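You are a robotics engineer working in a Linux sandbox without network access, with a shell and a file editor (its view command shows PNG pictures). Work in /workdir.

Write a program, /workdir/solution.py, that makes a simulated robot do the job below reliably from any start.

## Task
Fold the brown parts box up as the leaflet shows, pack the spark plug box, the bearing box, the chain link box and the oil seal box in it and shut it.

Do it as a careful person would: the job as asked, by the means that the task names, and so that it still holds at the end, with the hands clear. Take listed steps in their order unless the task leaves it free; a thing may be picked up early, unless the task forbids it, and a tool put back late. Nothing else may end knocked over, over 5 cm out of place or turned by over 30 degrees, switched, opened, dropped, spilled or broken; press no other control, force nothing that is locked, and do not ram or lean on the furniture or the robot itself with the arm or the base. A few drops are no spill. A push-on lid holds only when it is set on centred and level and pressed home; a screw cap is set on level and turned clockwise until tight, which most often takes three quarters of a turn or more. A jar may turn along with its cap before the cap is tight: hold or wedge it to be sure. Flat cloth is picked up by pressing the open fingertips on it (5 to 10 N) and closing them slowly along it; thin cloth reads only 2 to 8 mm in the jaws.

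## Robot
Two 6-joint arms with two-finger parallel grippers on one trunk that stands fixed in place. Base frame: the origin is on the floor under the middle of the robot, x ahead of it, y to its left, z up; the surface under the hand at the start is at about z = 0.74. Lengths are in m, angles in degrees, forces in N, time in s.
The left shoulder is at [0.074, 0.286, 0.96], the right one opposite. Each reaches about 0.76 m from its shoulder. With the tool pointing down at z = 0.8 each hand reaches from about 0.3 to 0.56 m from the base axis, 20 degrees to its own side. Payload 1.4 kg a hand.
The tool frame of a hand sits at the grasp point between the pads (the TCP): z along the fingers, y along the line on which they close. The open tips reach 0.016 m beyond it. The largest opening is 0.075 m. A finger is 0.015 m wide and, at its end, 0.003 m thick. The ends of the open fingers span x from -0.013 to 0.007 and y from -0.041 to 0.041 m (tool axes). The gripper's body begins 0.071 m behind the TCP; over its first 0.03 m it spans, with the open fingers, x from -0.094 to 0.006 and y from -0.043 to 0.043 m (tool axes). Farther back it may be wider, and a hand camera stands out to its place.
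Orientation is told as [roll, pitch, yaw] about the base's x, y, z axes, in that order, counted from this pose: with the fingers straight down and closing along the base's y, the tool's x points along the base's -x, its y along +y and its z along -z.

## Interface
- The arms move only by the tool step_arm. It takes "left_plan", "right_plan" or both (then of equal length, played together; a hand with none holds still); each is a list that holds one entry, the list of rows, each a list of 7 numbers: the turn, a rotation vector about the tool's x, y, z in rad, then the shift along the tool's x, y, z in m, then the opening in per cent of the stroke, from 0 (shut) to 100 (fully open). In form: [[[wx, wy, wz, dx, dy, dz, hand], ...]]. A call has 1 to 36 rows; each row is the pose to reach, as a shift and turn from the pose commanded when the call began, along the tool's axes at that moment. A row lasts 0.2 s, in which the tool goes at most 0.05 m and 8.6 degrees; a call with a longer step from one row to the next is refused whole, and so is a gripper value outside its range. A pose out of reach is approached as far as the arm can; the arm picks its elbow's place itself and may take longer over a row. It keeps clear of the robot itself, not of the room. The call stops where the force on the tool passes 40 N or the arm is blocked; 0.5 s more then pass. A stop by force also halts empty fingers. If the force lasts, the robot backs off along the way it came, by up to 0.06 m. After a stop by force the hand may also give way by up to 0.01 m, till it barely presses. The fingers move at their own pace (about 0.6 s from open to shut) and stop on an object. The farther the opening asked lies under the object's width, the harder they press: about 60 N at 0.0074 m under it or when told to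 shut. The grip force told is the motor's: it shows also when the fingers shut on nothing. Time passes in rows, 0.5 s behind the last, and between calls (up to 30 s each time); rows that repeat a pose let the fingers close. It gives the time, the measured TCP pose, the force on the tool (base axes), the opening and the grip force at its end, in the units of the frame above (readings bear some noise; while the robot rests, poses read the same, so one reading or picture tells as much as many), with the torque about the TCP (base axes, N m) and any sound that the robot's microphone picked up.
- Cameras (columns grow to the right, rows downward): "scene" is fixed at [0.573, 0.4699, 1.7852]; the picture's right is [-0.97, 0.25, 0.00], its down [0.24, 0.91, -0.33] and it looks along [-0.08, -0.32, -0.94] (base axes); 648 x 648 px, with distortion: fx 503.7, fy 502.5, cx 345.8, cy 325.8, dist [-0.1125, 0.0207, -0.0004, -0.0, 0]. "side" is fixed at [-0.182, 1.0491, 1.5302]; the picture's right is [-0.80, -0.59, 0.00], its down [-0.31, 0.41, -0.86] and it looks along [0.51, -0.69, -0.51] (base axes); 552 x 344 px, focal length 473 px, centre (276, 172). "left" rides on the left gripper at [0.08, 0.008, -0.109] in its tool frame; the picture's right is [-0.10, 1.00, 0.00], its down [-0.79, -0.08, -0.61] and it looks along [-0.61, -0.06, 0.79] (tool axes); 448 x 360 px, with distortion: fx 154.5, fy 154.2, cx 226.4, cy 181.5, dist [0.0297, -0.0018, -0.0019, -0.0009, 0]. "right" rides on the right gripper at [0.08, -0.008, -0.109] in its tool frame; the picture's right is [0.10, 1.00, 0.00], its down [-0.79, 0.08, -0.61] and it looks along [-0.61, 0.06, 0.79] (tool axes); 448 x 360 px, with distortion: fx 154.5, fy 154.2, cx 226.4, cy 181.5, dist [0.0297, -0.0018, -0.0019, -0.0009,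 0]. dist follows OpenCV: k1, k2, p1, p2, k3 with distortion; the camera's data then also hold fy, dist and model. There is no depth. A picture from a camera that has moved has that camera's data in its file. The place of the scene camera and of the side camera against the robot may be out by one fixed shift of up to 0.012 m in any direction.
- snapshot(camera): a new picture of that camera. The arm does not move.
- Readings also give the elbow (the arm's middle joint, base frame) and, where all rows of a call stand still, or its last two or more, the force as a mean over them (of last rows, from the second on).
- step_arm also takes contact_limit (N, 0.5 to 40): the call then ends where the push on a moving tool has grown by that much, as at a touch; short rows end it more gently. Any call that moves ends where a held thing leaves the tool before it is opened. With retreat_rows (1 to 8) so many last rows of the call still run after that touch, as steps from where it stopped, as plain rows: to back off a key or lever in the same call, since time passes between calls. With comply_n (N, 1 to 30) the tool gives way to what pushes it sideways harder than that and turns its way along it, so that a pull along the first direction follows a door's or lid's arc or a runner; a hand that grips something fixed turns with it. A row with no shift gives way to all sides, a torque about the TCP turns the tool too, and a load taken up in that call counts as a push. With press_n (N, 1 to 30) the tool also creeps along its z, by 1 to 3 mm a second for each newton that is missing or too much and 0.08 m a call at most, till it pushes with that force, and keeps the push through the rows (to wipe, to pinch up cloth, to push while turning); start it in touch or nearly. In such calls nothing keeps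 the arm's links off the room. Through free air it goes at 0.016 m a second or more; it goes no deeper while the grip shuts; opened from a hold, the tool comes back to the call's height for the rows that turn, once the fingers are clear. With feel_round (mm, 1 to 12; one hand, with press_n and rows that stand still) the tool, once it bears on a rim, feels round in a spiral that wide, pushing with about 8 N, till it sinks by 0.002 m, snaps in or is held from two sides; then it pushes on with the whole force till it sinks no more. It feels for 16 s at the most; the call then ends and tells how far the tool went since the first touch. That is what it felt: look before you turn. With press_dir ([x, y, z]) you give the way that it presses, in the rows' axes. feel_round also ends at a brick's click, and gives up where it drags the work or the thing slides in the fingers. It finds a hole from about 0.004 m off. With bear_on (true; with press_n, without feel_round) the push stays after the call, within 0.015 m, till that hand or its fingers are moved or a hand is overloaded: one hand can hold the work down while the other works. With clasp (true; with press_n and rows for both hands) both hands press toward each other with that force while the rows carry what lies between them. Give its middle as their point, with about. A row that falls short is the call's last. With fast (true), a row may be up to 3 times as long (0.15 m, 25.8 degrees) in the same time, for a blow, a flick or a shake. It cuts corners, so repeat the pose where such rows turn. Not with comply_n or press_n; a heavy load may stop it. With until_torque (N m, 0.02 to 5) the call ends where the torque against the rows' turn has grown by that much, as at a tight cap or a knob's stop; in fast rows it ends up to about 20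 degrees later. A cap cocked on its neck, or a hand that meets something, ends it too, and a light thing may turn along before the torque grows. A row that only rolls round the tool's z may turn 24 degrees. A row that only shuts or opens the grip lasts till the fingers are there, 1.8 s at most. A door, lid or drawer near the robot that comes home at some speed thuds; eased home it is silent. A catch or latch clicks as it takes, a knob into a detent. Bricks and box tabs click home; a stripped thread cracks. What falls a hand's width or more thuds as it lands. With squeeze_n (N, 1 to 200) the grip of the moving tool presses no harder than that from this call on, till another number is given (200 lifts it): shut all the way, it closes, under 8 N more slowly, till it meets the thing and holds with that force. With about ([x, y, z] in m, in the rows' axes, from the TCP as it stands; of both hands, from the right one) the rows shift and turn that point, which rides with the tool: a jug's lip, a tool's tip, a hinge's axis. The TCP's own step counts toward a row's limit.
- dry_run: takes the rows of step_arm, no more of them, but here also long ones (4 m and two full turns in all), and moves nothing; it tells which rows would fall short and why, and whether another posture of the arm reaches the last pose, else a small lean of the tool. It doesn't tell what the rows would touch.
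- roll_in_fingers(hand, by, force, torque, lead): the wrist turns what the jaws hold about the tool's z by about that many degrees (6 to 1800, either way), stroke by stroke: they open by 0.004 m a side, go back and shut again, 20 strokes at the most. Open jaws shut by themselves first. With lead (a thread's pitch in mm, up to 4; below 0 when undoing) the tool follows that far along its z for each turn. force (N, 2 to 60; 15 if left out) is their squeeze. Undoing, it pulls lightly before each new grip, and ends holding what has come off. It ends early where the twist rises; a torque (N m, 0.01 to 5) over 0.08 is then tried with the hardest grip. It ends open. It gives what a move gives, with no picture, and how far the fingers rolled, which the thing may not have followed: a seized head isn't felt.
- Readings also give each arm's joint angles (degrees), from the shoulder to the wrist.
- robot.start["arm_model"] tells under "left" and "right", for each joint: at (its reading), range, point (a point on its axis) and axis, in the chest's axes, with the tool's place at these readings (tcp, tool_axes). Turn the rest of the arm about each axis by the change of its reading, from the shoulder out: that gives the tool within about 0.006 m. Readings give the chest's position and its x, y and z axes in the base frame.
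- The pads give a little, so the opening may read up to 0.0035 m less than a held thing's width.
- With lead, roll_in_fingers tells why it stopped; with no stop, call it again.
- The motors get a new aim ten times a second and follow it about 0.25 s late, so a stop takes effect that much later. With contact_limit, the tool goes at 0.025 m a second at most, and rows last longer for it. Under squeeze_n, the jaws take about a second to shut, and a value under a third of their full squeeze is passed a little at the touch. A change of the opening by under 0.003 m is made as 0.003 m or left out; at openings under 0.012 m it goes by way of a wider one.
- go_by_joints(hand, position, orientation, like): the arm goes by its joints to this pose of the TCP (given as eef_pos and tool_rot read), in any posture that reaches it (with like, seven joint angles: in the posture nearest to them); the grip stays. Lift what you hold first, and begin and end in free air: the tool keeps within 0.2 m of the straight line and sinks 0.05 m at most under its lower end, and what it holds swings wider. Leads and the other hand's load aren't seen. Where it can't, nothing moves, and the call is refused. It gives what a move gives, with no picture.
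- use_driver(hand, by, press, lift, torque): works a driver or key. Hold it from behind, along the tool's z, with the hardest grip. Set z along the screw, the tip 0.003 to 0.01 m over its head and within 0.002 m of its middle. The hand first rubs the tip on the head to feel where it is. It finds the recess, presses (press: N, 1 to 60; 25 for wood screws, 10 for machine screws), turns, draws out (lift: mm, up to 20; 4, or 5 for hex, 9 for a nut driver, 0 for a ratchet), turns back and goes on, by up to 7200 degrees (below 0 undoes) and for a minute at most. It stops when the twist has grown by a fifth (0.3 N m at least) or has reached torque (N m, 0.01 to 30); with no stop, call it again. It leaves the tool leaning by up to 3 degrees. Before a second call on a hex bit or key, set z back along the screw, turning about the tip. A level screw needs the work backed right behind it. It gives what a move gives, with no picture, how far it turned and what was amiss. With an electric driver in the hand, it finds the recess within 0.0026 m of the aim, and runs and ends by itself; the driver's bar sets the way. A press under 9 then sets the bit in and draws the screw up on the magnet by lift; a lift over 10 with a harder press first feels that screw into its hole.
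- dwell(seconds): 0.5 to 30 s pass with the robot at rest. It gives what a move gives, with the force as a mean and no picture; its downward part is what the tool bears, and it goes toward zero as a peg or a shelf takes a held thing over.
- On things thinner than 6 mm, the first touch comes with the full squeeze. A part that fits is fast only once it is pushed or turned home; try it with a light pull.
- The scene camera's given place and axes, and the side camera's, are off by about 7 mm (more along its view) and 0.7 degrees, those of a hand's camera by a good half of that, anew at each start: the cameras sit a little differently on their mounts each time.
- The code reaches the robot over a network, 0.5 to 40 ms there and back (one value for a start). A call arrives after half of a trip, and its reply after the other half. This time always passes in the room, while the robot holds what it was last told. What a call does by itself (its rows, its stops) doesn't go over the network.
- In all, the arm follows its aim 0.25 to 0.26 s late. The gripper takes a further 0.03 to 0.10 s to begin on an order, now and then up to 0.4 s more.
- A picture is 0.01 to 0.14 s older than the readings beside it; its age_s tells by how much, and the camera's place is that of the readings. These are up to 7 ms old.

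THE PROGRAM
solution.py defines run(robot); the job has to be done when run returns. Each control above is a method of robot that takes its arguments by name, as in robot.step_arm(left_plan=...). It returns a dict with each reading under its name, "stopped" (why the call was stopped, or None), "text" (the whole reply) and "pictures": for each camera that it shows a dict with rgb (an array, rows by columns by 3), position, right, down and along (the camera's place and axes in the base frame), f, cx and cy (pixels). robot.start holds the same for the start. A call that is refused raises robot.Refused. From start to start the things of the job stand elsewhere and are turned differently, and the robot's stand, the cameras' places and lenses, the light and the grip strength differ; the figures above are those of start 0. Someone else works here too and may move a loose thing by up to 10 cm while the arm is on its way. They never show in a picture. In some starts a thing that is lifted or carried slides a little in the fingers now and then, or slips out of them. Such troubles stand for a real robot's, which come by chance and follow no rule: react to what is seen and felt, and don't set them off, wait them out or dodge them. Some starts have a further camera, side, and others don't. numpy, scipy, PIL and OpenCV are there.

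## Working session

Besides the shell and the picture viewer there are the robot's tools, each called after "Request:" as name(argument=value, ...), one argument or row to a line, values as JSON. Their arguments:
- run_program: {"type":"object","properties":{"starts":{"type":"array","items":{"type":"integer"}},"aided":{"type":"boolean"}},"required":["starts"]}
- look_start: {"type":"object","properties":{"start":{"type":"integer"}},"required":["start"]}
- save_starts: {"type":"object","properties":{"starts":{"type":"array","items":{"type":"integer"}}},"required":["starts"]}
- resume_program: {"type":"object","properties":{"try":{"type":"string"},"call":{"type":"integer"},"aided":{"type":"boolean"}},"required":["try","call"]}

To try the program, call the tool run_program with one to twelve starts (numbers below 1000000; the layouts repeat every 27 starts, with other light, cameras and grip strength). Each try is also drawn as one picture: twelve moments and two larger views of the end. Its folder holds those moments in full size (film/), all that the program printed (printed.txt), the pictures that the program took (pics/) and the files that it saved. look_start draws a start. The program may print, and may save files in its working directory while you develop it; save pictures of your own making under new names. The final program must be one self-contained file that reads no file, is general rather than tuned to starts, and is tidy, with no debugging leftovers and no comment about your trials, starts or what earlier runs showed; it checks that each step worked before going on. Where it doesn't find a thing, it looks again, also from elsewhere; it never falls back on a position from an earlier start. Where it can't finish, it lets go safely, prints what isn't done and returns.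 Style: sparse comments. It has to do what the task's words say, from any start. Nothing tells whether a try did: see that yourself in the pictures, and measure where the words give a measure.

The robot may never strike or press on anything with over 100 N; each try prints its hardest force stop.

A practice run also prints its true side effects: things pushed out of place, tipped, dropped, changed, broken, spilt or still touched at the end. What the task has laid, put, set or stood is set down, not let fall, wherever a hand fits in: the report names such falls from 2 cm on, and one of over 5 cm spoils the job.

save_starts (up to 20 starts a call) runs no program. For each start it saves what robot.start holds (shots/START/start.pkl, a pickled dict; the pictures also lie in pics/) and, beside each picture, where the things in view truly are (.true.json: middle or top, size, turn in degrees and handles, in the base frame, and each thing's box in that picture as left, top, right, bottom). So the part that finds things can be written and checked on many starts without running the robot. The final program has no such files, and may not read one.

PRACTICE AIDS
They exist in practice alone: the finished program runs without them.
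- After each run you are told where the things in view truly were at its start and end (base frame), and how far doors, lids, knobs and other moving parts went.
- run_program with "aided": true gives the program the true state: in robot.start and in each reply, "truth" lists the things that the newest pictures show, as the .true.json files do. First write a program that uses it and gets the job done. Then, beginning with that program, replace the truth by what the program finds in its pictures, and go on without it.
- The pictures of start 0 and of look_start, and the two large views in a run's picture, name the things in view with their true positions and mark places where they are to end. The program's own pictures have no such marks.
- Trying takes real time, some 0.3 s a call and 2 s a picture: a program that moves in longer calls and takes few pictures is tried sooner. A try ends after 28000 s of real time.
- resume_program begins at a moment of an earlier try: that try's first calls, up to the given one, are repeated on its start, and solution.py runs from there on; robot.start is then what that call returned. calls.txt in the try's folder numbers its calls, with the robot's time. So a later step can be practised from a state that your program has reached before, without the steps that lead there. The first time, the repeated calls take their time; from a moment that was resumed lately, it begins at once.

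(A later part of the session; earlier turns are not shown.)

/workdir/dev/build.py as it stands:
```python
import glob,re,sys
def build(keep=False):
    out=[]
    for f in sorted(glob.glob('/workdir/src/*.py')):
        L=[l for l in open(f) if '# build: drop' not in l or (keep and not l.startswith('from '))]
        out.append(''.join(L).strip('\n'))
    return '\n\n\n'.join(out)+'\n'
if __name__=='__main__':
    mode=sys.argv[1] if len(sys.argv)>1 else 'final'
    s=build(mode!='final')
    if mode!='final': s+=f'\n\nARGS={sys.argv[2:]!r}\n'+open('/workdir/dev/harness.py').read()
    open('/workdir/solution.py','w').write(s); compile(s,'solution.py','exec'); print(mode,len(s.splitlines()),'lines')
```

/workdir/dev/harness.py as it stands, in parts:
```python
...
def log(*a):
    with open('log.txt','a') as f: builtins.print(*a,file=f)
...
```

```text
truly, at the end (base frame, m): brown parts box middle [0.363, -0.02, 0.741], turned -80.0 degrees; spark plug box middle [0.326, 0.008, 0.754], turned 9.0 degrees; brown parts box inside top [0.365, -0.02, 0.743], turned -80.0 degrees; bearing box middle [0.377, 0.031, 0.752], turned -81.0 degrees; chain link box middle [0.405, -0.024, 0.752], turned 8.0 degrees; oil seal box middle [0.351, -0.072, 0.751], turned 9.0 degrees; brown parts box right front ear middle [0.307, -0.097, 0.766], turned to 89.6 degrees (shut 90.0, open 0.0); brown parts box right side middle [0.379, -0.115, 0.767], turned to 91.5 degrees (shut 90.0, open 0.0); brown parts box right lid wing middle [0.383, -0.109, 0.77], turned to 94.4 degrees (shut 90.0, open 0.0); brown parts box left side middle [0.347, 0.075, 0.767], turned to 90.3 degrees (shut 90.0, open 0.0); brown parts box left lid wing middle [0.353, 0.07, 0.77], turned to 94.5 degrees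 (shut 90.0, open 0.0); brown parts box wall top middle [0.295, -0.032, 0.793], turned to 87.2 degrees (shut 90.0, open 0.0); brown parts box left front ear middle [0.284, 0.034, 0.767], turned to 89.6 degrees (shut 90.0, open 0.0); brown parts box front wall middle [0.292, -0.032, 0.767], turned to 89.4 degrees (shut 90.0, open 0.0); brown parts box inner wall middle [0.299, -0.031, 0.768], turned to 92.0 degrees (shut 90.0, open 0.0); brown parts box lid flap middle [0.304, -0.03, 0.765], turned to 84.6 degrees (shut 90.0, open 0.0)
truly, parts that move: brown parts box left side turns from 90 (shut) to 0 (open) degrees: 0 at the start, 0 to 161.1 on the way, 90.3 at the end; brown parts box left front ear turns from 90 (shut) to 0 (open) degrees: -0 at the start, -78.6 to 156.5 on the way, 89.6 at the end; brown parts box left back ear turns from 90 (shut) to 0 (open) degrees: 0 at the start, -78.6 to 158.1 on the way, 89.5 at the end; brown parts box front wall turns from 90 (shut) to 0 (open) degrees: -0 at the start, -0 to 90.6 on the way, 89.4 at the end; brown parts box wall top turns from 90 (shut) to 0 (open) degrees: -0 at the start, -0 to 98.1 on the way, 87.2 at the end; brown parts box back wall turns from 90 (shut) to 0 (open) degrees: -0 at the start, -1.2 to 90.5 on the way, 87.7 at the end; brown parts box inner wall turns from 90 (shut) to 0 (open) degrees: -0 at the start, -0 to 108.9 on the way, 92 at the end; brown parts box left lid wing turns from 90 (shut) to 0 (open) degrees: 0 at the start, 0 to 172 on the way, 94.5 at the end

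start 118: the program ran to its end; ended at 864 s after 505 calls; force stops 0; side effects: none; picture: runs/099_start118/film.png
truly, at the start (base frame, m): brown parts box middle [0.438, 0.142, 0.741], turned -123.0 degrees; spark plug box middle [0.523, -0.195, 0.76], turned 129.0 degrees; brown parts box inside top [0.439, 0.141, 0.743], turned -123.0 degrees; bearing box middle [0.469, -0.128, 0.758], turned 129.0 degrees; chain link box middle [0.432, -0.267, 0.758], turned 129.0 degrees; oil seal box middle [0.379, -0.201, 0.757], turned 129.0 degrees; brown parts box right front ear middle [0.289, 0.094, 0.741], turned to -0.0 degrees (shut 90.0, open 0.0); brown parts box front wall middle [0.357, 0.195, 0.741], turned to -0.0 degrees (shut 90.0, open 0.0); brown parts box wall top middle [0.332, 0.211, 0.741], turned to -0.0 degrees (shut 90.0, open 0.0); brown parts box right side middle [0.371, 0.04, 0.741], turned to 0.0 degrees (shut 90.0, open 0.0); brown parts box inner wall middle [0.309, 0.227, 0.741], turned to -0.0 degrees (shut 90.0, open 0.0); order board middle [0.449, -0.196, 0.744], turned 129.0 degrees; brown parts box right back ear middle [0.452, -0.013, 0.741], turned to 0.0 degrees (shut 90.0, open 0.0); brown parts box back wall middle [0.519, 0.089, 0.741], turned to -0.0 degrees (shut 90.0, open 0.0); brown parts box left front ear middle [0.423, 0.298, 0.741], turned to -0.0 degrees (shut 90.0, open 0.0); brown parts box left side middle [0.505, 0.244, 0.741], turned to 0.0 degrees (shut 90.0, open 0.0)
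truly, at the end (base frame, m): brown parts box middle [0.361, 0.031, 0.741], turned -84.0 degrees; spark plug box middle [0.329, 0.058, 0.754], turned -173.0 degrees; brown parts box inside top [0.363, 0.031, 0.743], turned -84.0 degrees; bearing box middle [0.377, 0.077, 0.752], turned -172.0 degrees; oil seal box middle [0.35, -0.02, 0.751], turned -174.0 degrees; brown parts box left side middle [0.351, 0.127, 0.767], turned to 90.0 degrees (shut 90.0, open 0.0); brown parts box left lid wing middle [0.357, 0.121, 0.77], turned to 94.5 degrees (shut 90.0, open 0.0); brown parts box left front ear middle [0.286, 0.091, 0.767], turned to 89.6 degrees (shut 90.0, open 0.0); order board middle [0.45, -0.196, 0.744], turned 129.0 degrees; brown parts box left back ear middle [0.422, 0.105, 0.767], turned to 89.5 degrees (shut 90.0, open 0.0); brown parts box right side middle [0.37, -0.065, 0.767], turned to 91.5 degrees (shut 90.0, open 0.0); brown parts box right front ear middle [0.299, -0.042, 0.766], turned to 89.6 degrees (shut 90.0, open 0.0); brown parts box wall top middle [0.293, 0.024, 0.793], turned to 82.0 degrees (shut 90.0, open 0.0); brown parts box right lid wing middle [0.375, -0.058, 0.77], turned to 96.3 degrees (shut 90.0, open 0.0); brown parts box inner wall middle [0.297, 0.024, 0.768], turned to 97.1 degrees (shut 90.0, open 0.0); brown parts box lid middle [0.368, 0.032, 0.789], turned to 95.1 degrees (shut 90.0, open 0.0)
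truly, parts that move: brown parts box right front ear turns from 90 (shut) to 0 (open) degrees: -0 at the start, -78.5 to 156.9 on the way, 89.6 at the end; brown parts box front wall turns from 90 (shut) to 0 (open) degrees: -0 at the start, -0.1 to 90.6 on the way, 89.5 at the end; brown parts box wall top turns from 90 (shut) to 0 (open) degrees: -0 at the start, -0 to 98 on the way, 82 at the end; brown parts box right side turns from 90 (shut) to 0 (open) degrees: 0 at the start, 0 to 161.1 on the way, 91.5 at the end; brown parts box inner wall turns from 90 (shut) to 0 (open) degrees: -0 at the start, -0 to 109.2 on the way, 97.1 at the end; brown parts box right back ear turns from 90 (shut) to 0 (open) degrees: 0 at the start, -78.4 to 157.9 on the way, 89.5 at the end; brown parts box back wall turns from 90 (shut) to 0 (open) degrees: -0 at the start, -1.1 to 90.5 on the way, 87.7 at the end; brown parts box left front ear turns from 90 (shut) to 0 (open) degrees: -0 at the start, -77.3 to 158.9 on the way, 89.6 at the end
fold the right side: the side won't come off the table

start 119: the program ran to its end; ended at 814 s after 494 calls; force stops 0; side effects: none; picture: runs/099_start119/film.png
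truly, at the start (base frame, m): brown parts box middle [0.404, 0.118, 0.741], turned -10.0 degrees; spark plug box middle [0.36, -0.341, 0.76], turned -11.0 degrees; brown parts box inside top [0.404, 0.12, 0.743], turned -10.0 degrees; bearing box middle [0.444, -0.357, 0.758], turned -11.0 degrees; chain link box middle [0.381, -0.227, 0.758], turned -11.0 degrees; oil seal box middle [0.465, -0.243, 0.757], turned -11.0 degrees; brown parts box left front ear middle [0.266, 0.043, 0.741], turned to -0.0 degrees (shut 90.0, open 0.0); order board middle [0.415, -0.292, 0.744], turned -11.0 degrees; brown parts box wall top middle [0.381, -0.006, 0.741], turned to -0.0 degrees (shut 90.0, open 0.0); brown parts box front wall middle [0.387, 0.022, 0.741], turned to -0.0 degrees (shut 90.0, open 0.0); brown parts box inner wall middle [0.377, -0.034, 0.741], turned to -0.0 degrees (shut 90.0, open 0.0); brown parts box left side middle [0.283, 0.139, 0.741], turned to 0.0 degrees (shut 90.0, open 0.0); brown parts box left back ear middle [0.301, 0.235, 0.741], turned to 0.0 degrees (shut 90.0, open 0.0); brown parts box right front ear middle [0.507, 0.001, 0.741], turned to -0.0 degrees (shut 90.0, open 0.0); brown parts box back wall middle [0.421, 0.214, 0.741], turned to -0.0 degrees (shut 90.0, open 0.0); brown parts box right side middle [0.524, 0.096, 0.741], turned to 0.0 degrees (shut 90.0, open 0.0)
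truly, at the end (base frame, m): brown parts box middle [0.388, 0.018, 0.741], turned -85.0 degrees; brown parts box inside top [0.39, 0.018, 0.743], turned -85.0 degrees; bearing box middle [0.408, 0.068, 0.752], turned 95.0 degrees; chain link box middle [0.432, 0.007, 0.752], turned 5.0 degrees; oil seal box middle [0.376, -0.034, 0.751], turned 5.0 degrees; order board middle [0.415, -0.292, 0.744], turned -11.0 degrees; brown parts box left side middle [0.38, 0.114, 0.767], turned to 90.4 degrees (shut 90.0, open 0.0); brown parts box left lid wing middle [0.385, 0.108, 0.77], turned to 94.2 degrees (shut 90.0, open 0.0); brown parts box left front ear middle [0.314, 0.078, 0.767], turned to 89.6 degrees (shut 90.0, open 0.0); brown parts box right front ear middle [0.326, -0.055, 0.766], turned to 89.6 degrees (shut 90.0, open 0.0); brown parts box right side middle [0.397, -0.078, 0.767], turned to 91.5 degrees (shut 90.0, open 0.0); brown parts box right lid wing middle [0.401, -0.072, 0.77], turned to 93.7 degrees (shut 90.0, open 0.0); brown parts box left back ear middle [0.451, 0.091, 0.767], turned to 89.5 degrees (shut 90.0, open 0.0); brown parts box wall top middle [0.32, 0.012, 0.793], turned to 85.6 degrees (shut 90.0, open 0.0); brown parts box front wall middle [0.317, 0.011, 0.767], turned to 89.5 degrees (shut 90.0, open 0.0); brown parts box inner wall middle [0.324, 0.012, 0.768], turned to 93.6 degrees (shut 90.0, open 0.0)
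truly, parts that move: brown parts box left front ear turns from 90 (shut) to 0 (open) degrees: -0 at the start, -78.9 to 158.7 on the way, 89.6 at the end; brown parts box wall top turns from 90 (shut) to 0 (open) degrees: -0 at the start, -0 to 98.3 on the way, 85.6 at the end; brown parts box front wall turns from 90 (shut) to 0 (open) degrees: -0 at the start, -0 to 90.5 on the way, 89.5 at the end; brown parts box inner wall turns from 90 (shut) to 0 (open) degrees: -0 at the start, -0 to 110 on the way, 93.6 at the end; brown parts box left side turns from 90 (shut) to 0 (open) degrees: 0 at the start, 0 to 161.2 on the way, 90.4 at the end; brown parts box left back ear turns from 90 (shut) to 0 (open) degrees: 0 at the start, -78.9 to 158.4 on the way, 89.5 at the end; brown parts box right front ear turns from 90 (shut) to 0 (open) degrees: -0 at the start, -75.7 to 158.3 on the way, 89.6 at the end; brown parts box back wall turns from 90 (shut) to 0 (open) degrees: -0 at the start, -1.1 to 90.5 on the way, 87.7 at the end

start 120: the program ran to its end; ended at 758 s after 469 calls; force stops 0; side effects: none; picture: runs/099_start120/film.png
truly, at the start (base frame, m): brown parts box middle [0.408, 0.23, 0.741], turned -157.0 degrees; spark plug box middle [0.458, -0.211, 0.76], turned 156.0 degrees; brown parts box inside top [0.408, 0.229, 0.743], turned -157.0 degrees; bearing box middle [0.38, -0.176, 0.758], turned 156.0 degrees; chain link box middle [0.411, -0.317, 0.758], turned 156.0 degrees; oil seal box middle [0.333, -0.282, 0.757], turned 156.0 degrees; order board middle [0.393, -0.246, 0.744], turned 156.0 degrees; brown parts box right back ear middle [0.333, 0.094, 0.741], turned to 0.0 degrees (shut 90.0, open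 0.0); brown parts box right side middle [0.295, 0.183, 0.741], turned to 0.0 degrees (shut 90.0, open 0.0); brown parts box right lid wing middle [0.38, 0.01, 0.741], turned to 0.0 degrees (shut 90.0, open 0.0); brown parts box back wall middle [0.446, 0.141, 0.741], turned to -0.0 degrees (shut 90.0, open 0.0); brown parts box right front ear middle [0.257, 0.272, 0.741], turned to -0.0 degrees (shut 90.0, open 0.0); brown parts box lid middle [0.481, 0.056, 0.741], turned to 0.0 degrees (shut 90.0, open 0.0); brown parts box lid flap middle [0.515, -0.025, 0.741], turned to 0.0 degrees (shut 90.0, open 0.0); brown parts box front wall middle [0.37, 0.32, 0.741], turned to -0.0 degrees (shut 90.0, open 0.0); brown parts box wall top middle [0.358, 0.346, 0.741], turned to -0.0 degrees (shut 90.0, open 0.0)
truly, at the end (base frame, m): brown parts box middle [0.36, 0.035, 0.741], turned -88.0 degrees; spark plug box middle [0.33, 0.069, 0.754], turned -178.0 degrees; brown parts box inside top [0.361, 0.035, 0.743], turned -88.0 degrees; bearing box middle [0.38, 0.087, 0.752], turned -179.0 degrees; chain link box middle [0.401, 0.03, 0.752], turned -179.0 degrees; oil seal box middle [0.343, -0.009, 0.751], turned -178.0 degrees; order board middle [0.393, -0.246, 0.744], turned 156.0 degrees; brown parts box left side middle [0.356, 0.131, 0.767], turned to 90.7 degrees (shut 90.0, open 0.0); brown parts box left lid wing middle [0.361, 0.126, 0.77], turned to 93.4 degrees (shut 90.0, open 0.0); brown parts box left front ear middle [0.289, 0.099, 0.767], turned to 89.6 degrees (shut 90.0, open 0.0); brown parts box wall top middle [0.291, 0.032, 0.793], turned to 82.1 degrees (shut 90.0, open 0.0); brown parts box left back ear middle [0.425, 0.105, 0.767], turned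 to 89.5 degrees (shut 90.0, open 0.0); brown parts box front wall middle [0.288, 0.032, 0.767], turned to 89.5 degrees (shut 90.0, open 0.0); brown parts box inner wall middle [0.295, 0.032, 0.768], turned to 97.0 degrees (shut 90.0, open 0.0); brown parts box lid flap middle [0.3, 0.033, 0.765], turned to 84.6 degrees (shut 90.0, open 0.0); brown parts box lid middle [0.367, 0.035, 0.789], turned to 95.1 degrees (shut 90.0, open 0.0)
truly, parts that move: brown parts box right back ear turns from 90 (shut) to 0 (open) degrees: 0 at the start, -77.6 to 156.2 on the way, 89.5 at the end; brown parts box right side turns from 90 (shut) to 0 (open) degrees: 0 at the start, 0 to 160.8 on the way, 91.5 at the end; brown parts box right lid wing turns from 90 (shut) to 0 (open) degrees: 0 at the start, 0 to 172 on the way, 92.7 at the end; brown parts box back wall turns from 90 (shut) to 0 (open) degrees: -0 at the start, -1.1 to 90.5 on the way, 87.7 at the end; brown parts box right front ear turns from 90 (shut) to 0 (open) degrees: -0 at the start, -77.7 to 156.6 on the way, 89.6 at the end; brown parts box lid turns from 90 (shut) to 0 (open) degrees: 0 at the start, -3.5 to 95.1 on the way, 95.1 at the end; brown parts box lid flap turns from 90 (shut) to 0 (open) degrees: 0 at the start, 0 to 122.2 on the way, 84.6 at the end; brown parts box front wall turns from 90 (shut) to 0 (open) degrees: -0 at the start, -0 to 90.6 on the way, 89.5 at the end

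start 121: the program ran to its end; ended at 881 s after 533 calls; force stops 0; side effects: none; picture: runs/099_start121/film.png
truly, at the start (base frame, m): brown parts box middle [0.463, 0.1, 0.741], turned 17.0 degrees; spark plug box middle [0.582, -0.263, 0.76], turned 128.0 degrees; brown parts box inside top [0.463, 0.102, 0.743], turned 17.0 degrees; bearing box middle [0.529, -0.196, 0.758], turned 128.0 degrees; chain link box middle [0.491, -0.335, 0.758], turned 128.0 degrees; oil seal box middle [0.438, -0.268, 0.757], turned 128.0 degrees; brown parts box left side middle [0.347, 0.065, 0.741], turned to 0.0 degrees (shut 90.0, open 0.0); brown parts box left front ear middle [0.375, -0.029, 0.741], turned to -0.0 degrees (shut 90.0, open 0.0); brown parts box left back ear middle [0.318, 0.157, 0.741], turned to 0.0 degrees (shut 90.0, open 0.0); brown parts box front wall middle [0.492, 0.007, 0.741], turned to -0.0 degrees (shut 90.0, open 0.0); brown parts box left lid wing middle [0.301, 0.252, 0.741], turned to 0.0 degrees (shut 90.0, open 0.0); brown parts box back wall middle [0.435, 0.193, 0.741], turned to -0.0 degrees (shut 90.0, open 0.0); brown parts box wall top middle [0.5, -0.02, 0.741], turned to -0.0 degrees (shut 90.0, open 0.0); brown parts box inner wall middle [0.509, -0.048, 0.741], turned to -0.0 degrees (shut 90.0, open 0.0); brown parts box lid middle [0.408, 0.281, 0.741], turned to 0.0 degrees (shut 90.0, open 0.0); brown parts box right side middle [0.58, 0.136, 0.741], turned to 0.0 degrees (shut 90.0, open 0.0)
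truly, at the end (base frame, m): brown parts box middle [0.374, -0.014, 0.741], turned -81.0 degrees; spark plug box middle [0.337, 0.016, 0.754], turned -172.0 degrees; brown parts box inside top [0.375, -0.013, 0.743], turned -81.0 degrees; bearing box middle [0.385, 0.041, 0.752], turned -171.0 degrees; chain link box middle [0.415, -0.019, 0.752], turned -171.0 degrees; oil seal box middle [0.362, -0.064, 0.751], turned -172.0 degrees; brown parts box right front ear middle [0.316, -0.09, 0.766], turned to 89.6 degrees (shut 90.0, open 0.0); brown parts box right side middle [0.388, -0.108, 0.767], turned to 91.5 degrees (shut 90.0, open 0.0); brown parts box right lid wing middle [0.392, -0.103, 0.77], turned to 94.1 degrees (shut 90.0, open 0.0); brown parts box left side middle [0.359, 0.081, 0.767], turned to 90.8 degrees (shut 90.0, open 0.0); brown parts box left lid wing middle [0.365, 0.077, 0.77], turned to 94.5 degrees (shut 90.0, open 0.0); order board middle [0.509, -0.264, 0.744], turned 128.0 degrees; brown parts box left front ear middle [0.296, 0.042, 0.767], turned to 89.6 degrees (shut 90.0, open 0.0); brown parts box wall top middle [0.306, -0.024, 0.793], turned to 85.8 degrees (shut 90.0, open 0.0); brown parts box front wall middle [0.303, -0.024, 0.767], turned to 89.5 degrees (shut 90.0, open 0.0); brown parts box inner wall middle [0.31, -0.023, 0.768], turned to 93.4 degrees (shut 90.0, open 0.0)
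truly, parts that move: brown parts box left side turns from 90 (shut) to 0 (open) degrees: 0 at the start, 0 to 161.6 on the way, 90.8 at the end; brown parts box left front ear turns from 90 (shut) to 0 (open) degrees: -0 at the start, -78.9 to 159 on the way, 89.6 at the end; brown parts box left back ear turns from 90 (shut) to 0 (open) degrees: 0 at the start, -78.9 to 158.2 on the way, 89.5 at the end; brown parts box front wall turns from 90 (shut) to 0 (open) degrees: -0 at the start, -0 to 90.6 on the way, 89.5 at the end; brown parts box left lid wing turns from 90 (shut) to 0 (open) degrees: 0 at the start, 0 to 172 on the way, 94.5 at the end; brown parts box back wall turns from 90 (shut) to 0 (open) degrees: -0 at the start, -1.1 to 90.5 on the way, 87.7 at the end; brown parts box wall top turns from 90 (shut) to 0 (open) degrees: -0 at the start, -0 to 98.1 on the way, 85.8 at the end; brown parts box inner wall turns from 90 (shut) to 0 (open) degrees: -0 at the start, -0 to 109.4 on the way, 93.4 at the end
pack the spark plug box: the spark plug box isn't seen

start 122: the program ran to its end; ended at 800 s after 481 calls; force stops 0; side effects: none; picture: runs/099_start122/film.png
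truly, at the start (base frame, m): brown parts box middle [0.437, 0.197, 0.741], turned -14.0 degrees; spark plug box middle [0.353, -0.316, 0.76], turned -36.0 degrees; brown parts box inside top [0.438, 0.199, 0.743], turned -14.0 degrees; bearing box middle [0.421, -0.366, 0.758], turned -36.0 degrees; chain link box middle [0.421, -0.222, 0.758], turned -36.0 degrees; oil seal box middle [0.49, -0.273, 0.757], turned -36.0 degrees; brown parts box left front ear middle [0.296, 0.131, 0.741], turned to -0.0 degrees (shut 90.0, open 0.0); brown parts box inner wall middle [0.401, 0.047, 0.741], turned to -0.0 degrees (shut 90.0, open 0.0); brown parts box wall top middle [0.408, 0.074, 0.741], turned to -0.0 degrees (shut 90.0, open 0.0); brown parts box front wall middle [0.414, 0.103, 0.741], turned to -0.0 degrees (shut 90.0, open 0.0); brown parts box left side middle [0.318, 0.226, 0.741], turned to 0.0 degrees (shut 90.0, open 0.0); brown parts box right front ear middle [0.533, 0.074, 0.741], turned to -0.0 degrees (shut 90.0, open 0.0); brown parts box left back ear middle [0.341, 0.32, 0.741], turned to 0.0 degrees (shut 90.0, open 0.0); order board middle [0.423, -0.296, 0.744], turned -36.0 degrees; brown parts box right side middle [0.556, 0.168, 0.741], turned to 0.0 degrees (shut 90.0, open 0.0); brown parts box back wall middle [0.46, 0.292, 0.741], turned to -0.0 degrees (shut 90.0, open 0.0)
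truly, at the end (base frame, m): brown parts box middle [0.358, 0.021, 0.741], turned -85.0 degrees; spark plug box middle [0.328, 0.049, 0.754], turned 4.0 degrees; brown parts box inside top [0.359, 0.021, 0.743], turned -85.0 degrees; bearing box middle [0.375, 0.071, 0.752], turned 3.0 degrees; chain link box middle [0.399, 0.013, 0.752], turned 3.0 degrees; oil seal box middle [0.347, -0.032, 0.751], turned 4.0 degrees; order board middle [0.423, -0.296, 0.744], turned -36.0 degrees; brown parts box left side middle [0.35, 0.117, 0.767], turned to 90.2 degrees (shut 90.0, open 0.0); brown parts box left lid wing middle [0.355, 0.112, 0.77], turned to 94.6 degrees (shut 90.0, open 0.0); brown parts box left front ear middle [0.284, 0.083, 0.767], turned to 89.6 degrees (shut 90.0, open 0.0); brown parts box right front ear middle [0.295, -0.051, 0.766], turned to 89.6 degrees (shut 90.0, open 0.0); brown parts box right side middle [0.366, -0.074, 0.767], turned to 91.5 degrees (shut 90.0, open 0.0); brown parts box right lid wing middle [0.37, -0.069, 0.77], turned to 94.4 degrees (shut 90.0, open 0.0); brown parts box left back ear middle [0.42, 0.095, 0.767], turned to 89.5 degrees (shut 90.0, open 0.0); brown parts box wall top middle [0.289, 0.016, 0.793], turned to 86.7 degrees (shut 90.0, open 0.0); brown parts box front wall middle [0.286, 0.015, 0.767], turned to 89.4 degrees (shut 90.0, open 0.0)
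truly, parts that move: brown parts box left front ear turns from 90 (shut) to 0 (open) degrees: -0 at the start, -78.9 to 156.8 on the way, 89.6 at the end; brown parts box inner wall turns from 90 (shut) to 0 (open) degrees: -0 at the start, -0 to 109 on the way, 92.5 at the end; brown parts box wall top turns from 90 (shut) to 0 (open) degrees: -0 at the start, -0.1 to 98.1 on the way, 86.7 at the end; brown parts box front wall turns from 90 (shut) to 0 (open) degrees: -0 at the start, -0 to 90.6 on the way, 89.4 at the end; brown parts box left side turns from 90 (shut) to 0 (open) degrees: 0 at the start, 0 to 161.7 on the way, 90.2 at the end; brown parts box right front ear turns from 90 (shut) to 0 (open) degrees: -0 at the start, -77.6 to 156.6 on the way, 89.6 at the end; brown parts box left back ear turns from 90 (shut) to 0 (open) degrees: 0 at the start, -78.9 to 156.6 on the way, 89.5 at the end; brown parts box right side turns from 90 (shut) to 0 (open) degrees: 0 at the start, 0 to 160.8 on the way, 91.5 at the end

start 123: the program ran to its end; ended at 835 s after 502 calls; force stops 0; side effects: none; picture: runs/099_start123/film.png
truly, at the start (base frame, m): brown parts box middle [0.366, 0.126, 0.741], turned -62.0 degrees; spark plug box middle [0.52, -0.188, 0.76], turned 140.0 degrees; brown parts box inside top [0.367, 0.126, 0.743], turned -62.0 degrees; bearing box middle [0.455, -0.133, 0.758], turned 140.0 degrees; chain link box middle [0.445, -0.277, 0.758], turned 140.0 degrees; oil seal box middle [0.38, -0.222, 0.757], turned 140.0 degrees; brown parts box front wall middle [0.28, 0.08, 0.741], turned to -0.0 degrees (shut 90.0, open 0.0); brown parts box wall top middle [0.254, 0.067, 0.741], turned to -0.0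 degrees (shut 90.0, open 0.0); brown parts box inner wall middle [0.229, 0.053, 0.741], turned to -0.0 degrees (shut 90.0, open 0.0); brown parts box right front ear middle [0.337, -0.028, 0.741], turned to -0.0 degrees (shut 90.0, open 0.0); brown parts box right side middle [0.423, 0.018, 0.741], turned to 0.0 degrees (shut 90.0, open 0.0); brown parts box left front ear middle [0.223, 0.188, 0.741], turned to -0.0 degrees (shut 90.0, open 0.0); order board middle [0.448, -0.204, 0.744], turned 140.0 degrees; brown parts box left side middle [0.309, 0.234, 0.741], turned to 0.0 degrees (shut 90.0, open 0.0); brown parts box back wall middle [0.452, 0.171, 0.741], turned to -0.0 degrees (shut 90.0, open 0.0); brown parts box right back ear middle [0.508, 0.063, 0.741], turned to 0.0 degrees (shut 90.0, open 0.0)
truly, at the end (base frame, m): brown parts box middle [0.358, 0.058, 0.741], turned -86.0 degrees; spark plug box middle [0.328, 0.094, 0.754], turned -178.0 degrees; brown parts box inside top [0.359, 0.058, 0.743], turned -86.0 degrees; bearing box middle [0.378, 0.109, 0.752], turned -89.0 degrees; chain link box middle [0.398, 0.051, 0.752], turned -177.0 degrees; oil seal box middle [0.343, 0.014, 0.751], turned -179.0 degrees; brown parts box left side middle [0.35, 0.154, 0.767], turned to 91.5 degrees (shut 90.0, open 0.0); brown parts box left lid wing middle [0.355, 0.149, 0.77], turned to 94.3 degrees (shut 90.0, open 0.0); brown parts box left front ear middle [0.284, 0.119, 0.766], turned to 89.6 degrees (shut 90.0, open 0.0); brown parts box wall top middle [0.289, 0.053, 0.793], turned to 88.1 degrees (shut 90.0, open 0.0); brown parts box left back ear middle [0.42, 0.131, 0.766], turned to 89.5 degrees (shut 90.0, open 0.0); order board middle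 [0.448, -0.204, 0.744], turned 140.0 degrees; brown parts box front wall middle [0.286, 0.052, 0.767], turned to 89.4 degrees (shut 90.0, open 0.0); brown parts box inner wall middle [0.293, 0.053, 0.768], turned to 91.1 degrees (shut 90.0, open 0.0); brown parts box lid flap middle [0.298, 0.053, 0.765], turned to 84.6 degrees (shut 90.0, open 0.0); brown parts box lid middle [0.365, 0.059, 0.789], turned to 95.1 degrees (shut 90.0, open 0.0)
truly, parts that move: brown parts box front wall turns from 90 (shut) to 0 (open) degrees: -0 at the start, -0 to 90.5 on the way, 89.4 at the end; brown parts box wall top turns from 90 (shut) to 0 (open) degrees: -0 at the start, -0 to 98.1 on the way, 88.1 at the end; brown parts box inner wall turns from 90 (shut) to 0 (open) degrees: -0 at the start, -0 to 110.3 on the way, 91.1 at the end; brown parts box right front ear turns from 90 (shut) to 0 (open) degrees: -0 at the start, -76.5 to 159.2 on the way, 89.6 at the end; brown parts box right side turns from 90 (shut) to 0 (open) degrees: 0 at the start, 0 to 160.5 on the way, 91.5 at the end; brown parts box left front ear turns from 90 (shut) to 0 (open) degrees: -0 at the start, -78.9 to 158.9 on the way, 89.6 at the end; brown parts box left side turns from 90 (shut) to 0 (open) degrees: 0 at the start, 0 to 161.6 on the way, 91.5 at the end; brown parts box back wall turns from 90 (shut) to 0 (open) degrees: -0 at the start, -1.1 to 90.5 on the way, 87.7 at the end
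pack the chain link box: the small box has slipped out
```

```bash
cd /workdir; cat > dev/gs <<'E'
#!/bin/bash
for d in /workdir/runs/$1*; do echo == $(basename $d) $(grep ' t=.*cpu' $d/log.txt | cut -d' ' -f4- | uniq -cd | tr -s ' ' | tr '\n' ';') $(grep END $d/log.txt) $(grep inspect $d/log.txt | tail -1 | grep -o 'back=.*flap=[-0-9/]*'); grep '!!\|#\|Error' $d/log.txt | grep -v 'click' | sed 's/(the readings.*one//' | cut -c1-130; done
E
chmod +x dev/gs; dev/gs 099
```

```text
== 099_start110 END 540 t=882 undone [] back=87/88 lid=95/95 flap=52/85
== 099_start112 END 447 t=811 undone [] back=87/88 lid=96/95 flap=53/85
== 099_start114 END 481 t=848 undone [] back=87/88 lid=93/93 flap=72/87
== 099_start115 END 456 t=779 undone [] back=87/88 lid=91/93 flap=86/86
== 099_start116 END 514 t=847 undone [] back=87/88 lid=95/95 flap=54/85
== 099_start117 END 506 t=854 undone [] back=86/88 lid=96/95 flap=54/85
== 099_start118 2 FOLD THE RIGHT SIDE; END 505 t=864 undone [] back=87/88 lid=96/95 flap=52/85
!! fold the right side: the side won't come off the table
== 099_start119 END 494 t=814 undone [] back=87/88 lid=95/95 flap=59/85
== 099_start120 END 469 t=758 undone [] back=87/88 lid=95/95 flap=64/85
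== 099_start121 2 PACK THE SPARK PLUG BOX; END 533 t=881 undone [] back=87/88 lid=96/95 flap=64/85
!! pack the spark plug box: the spark plug box isn't seen
== 099_start122 END 481 t=800 undone [] back=87/88 lid=95/95 flap=66/85
== 099_start123 2 PACK THE CHAIN LINK BOX; END 502 t=835 undone [] back=87/88 lid=95/95 flap=62/85
   # 336 ['stopped in row 3 (right hand): the held thing left the tool; the commanded pose is now the measured one'] [array([2., 0
!! pack the chain link box: the small box has slipped out
```

```bash
cd /workdir && ls && wc -l src/* && python dev/build.py && wc -l solution.py && grep -n "log(\|note(\|truth\|pickle\|open(" solution.py | head -20
```

```text
dev
pics
runs
shots
solution.py
src
start0
      0 src/__pycache__
    116 src/a_geom.py
     68 src/b_card.py
    308 src/c_arm.py
    271 src/d_eye.py
    120 src/e_table.py
    252 src/f_bench.py
    192 src/g_place.py
    227 src/h_fold.py
    248 src/i_shut.py
    111 src/j_run.py
   1913 totalwc: src/__pycache__: Is a directory
```

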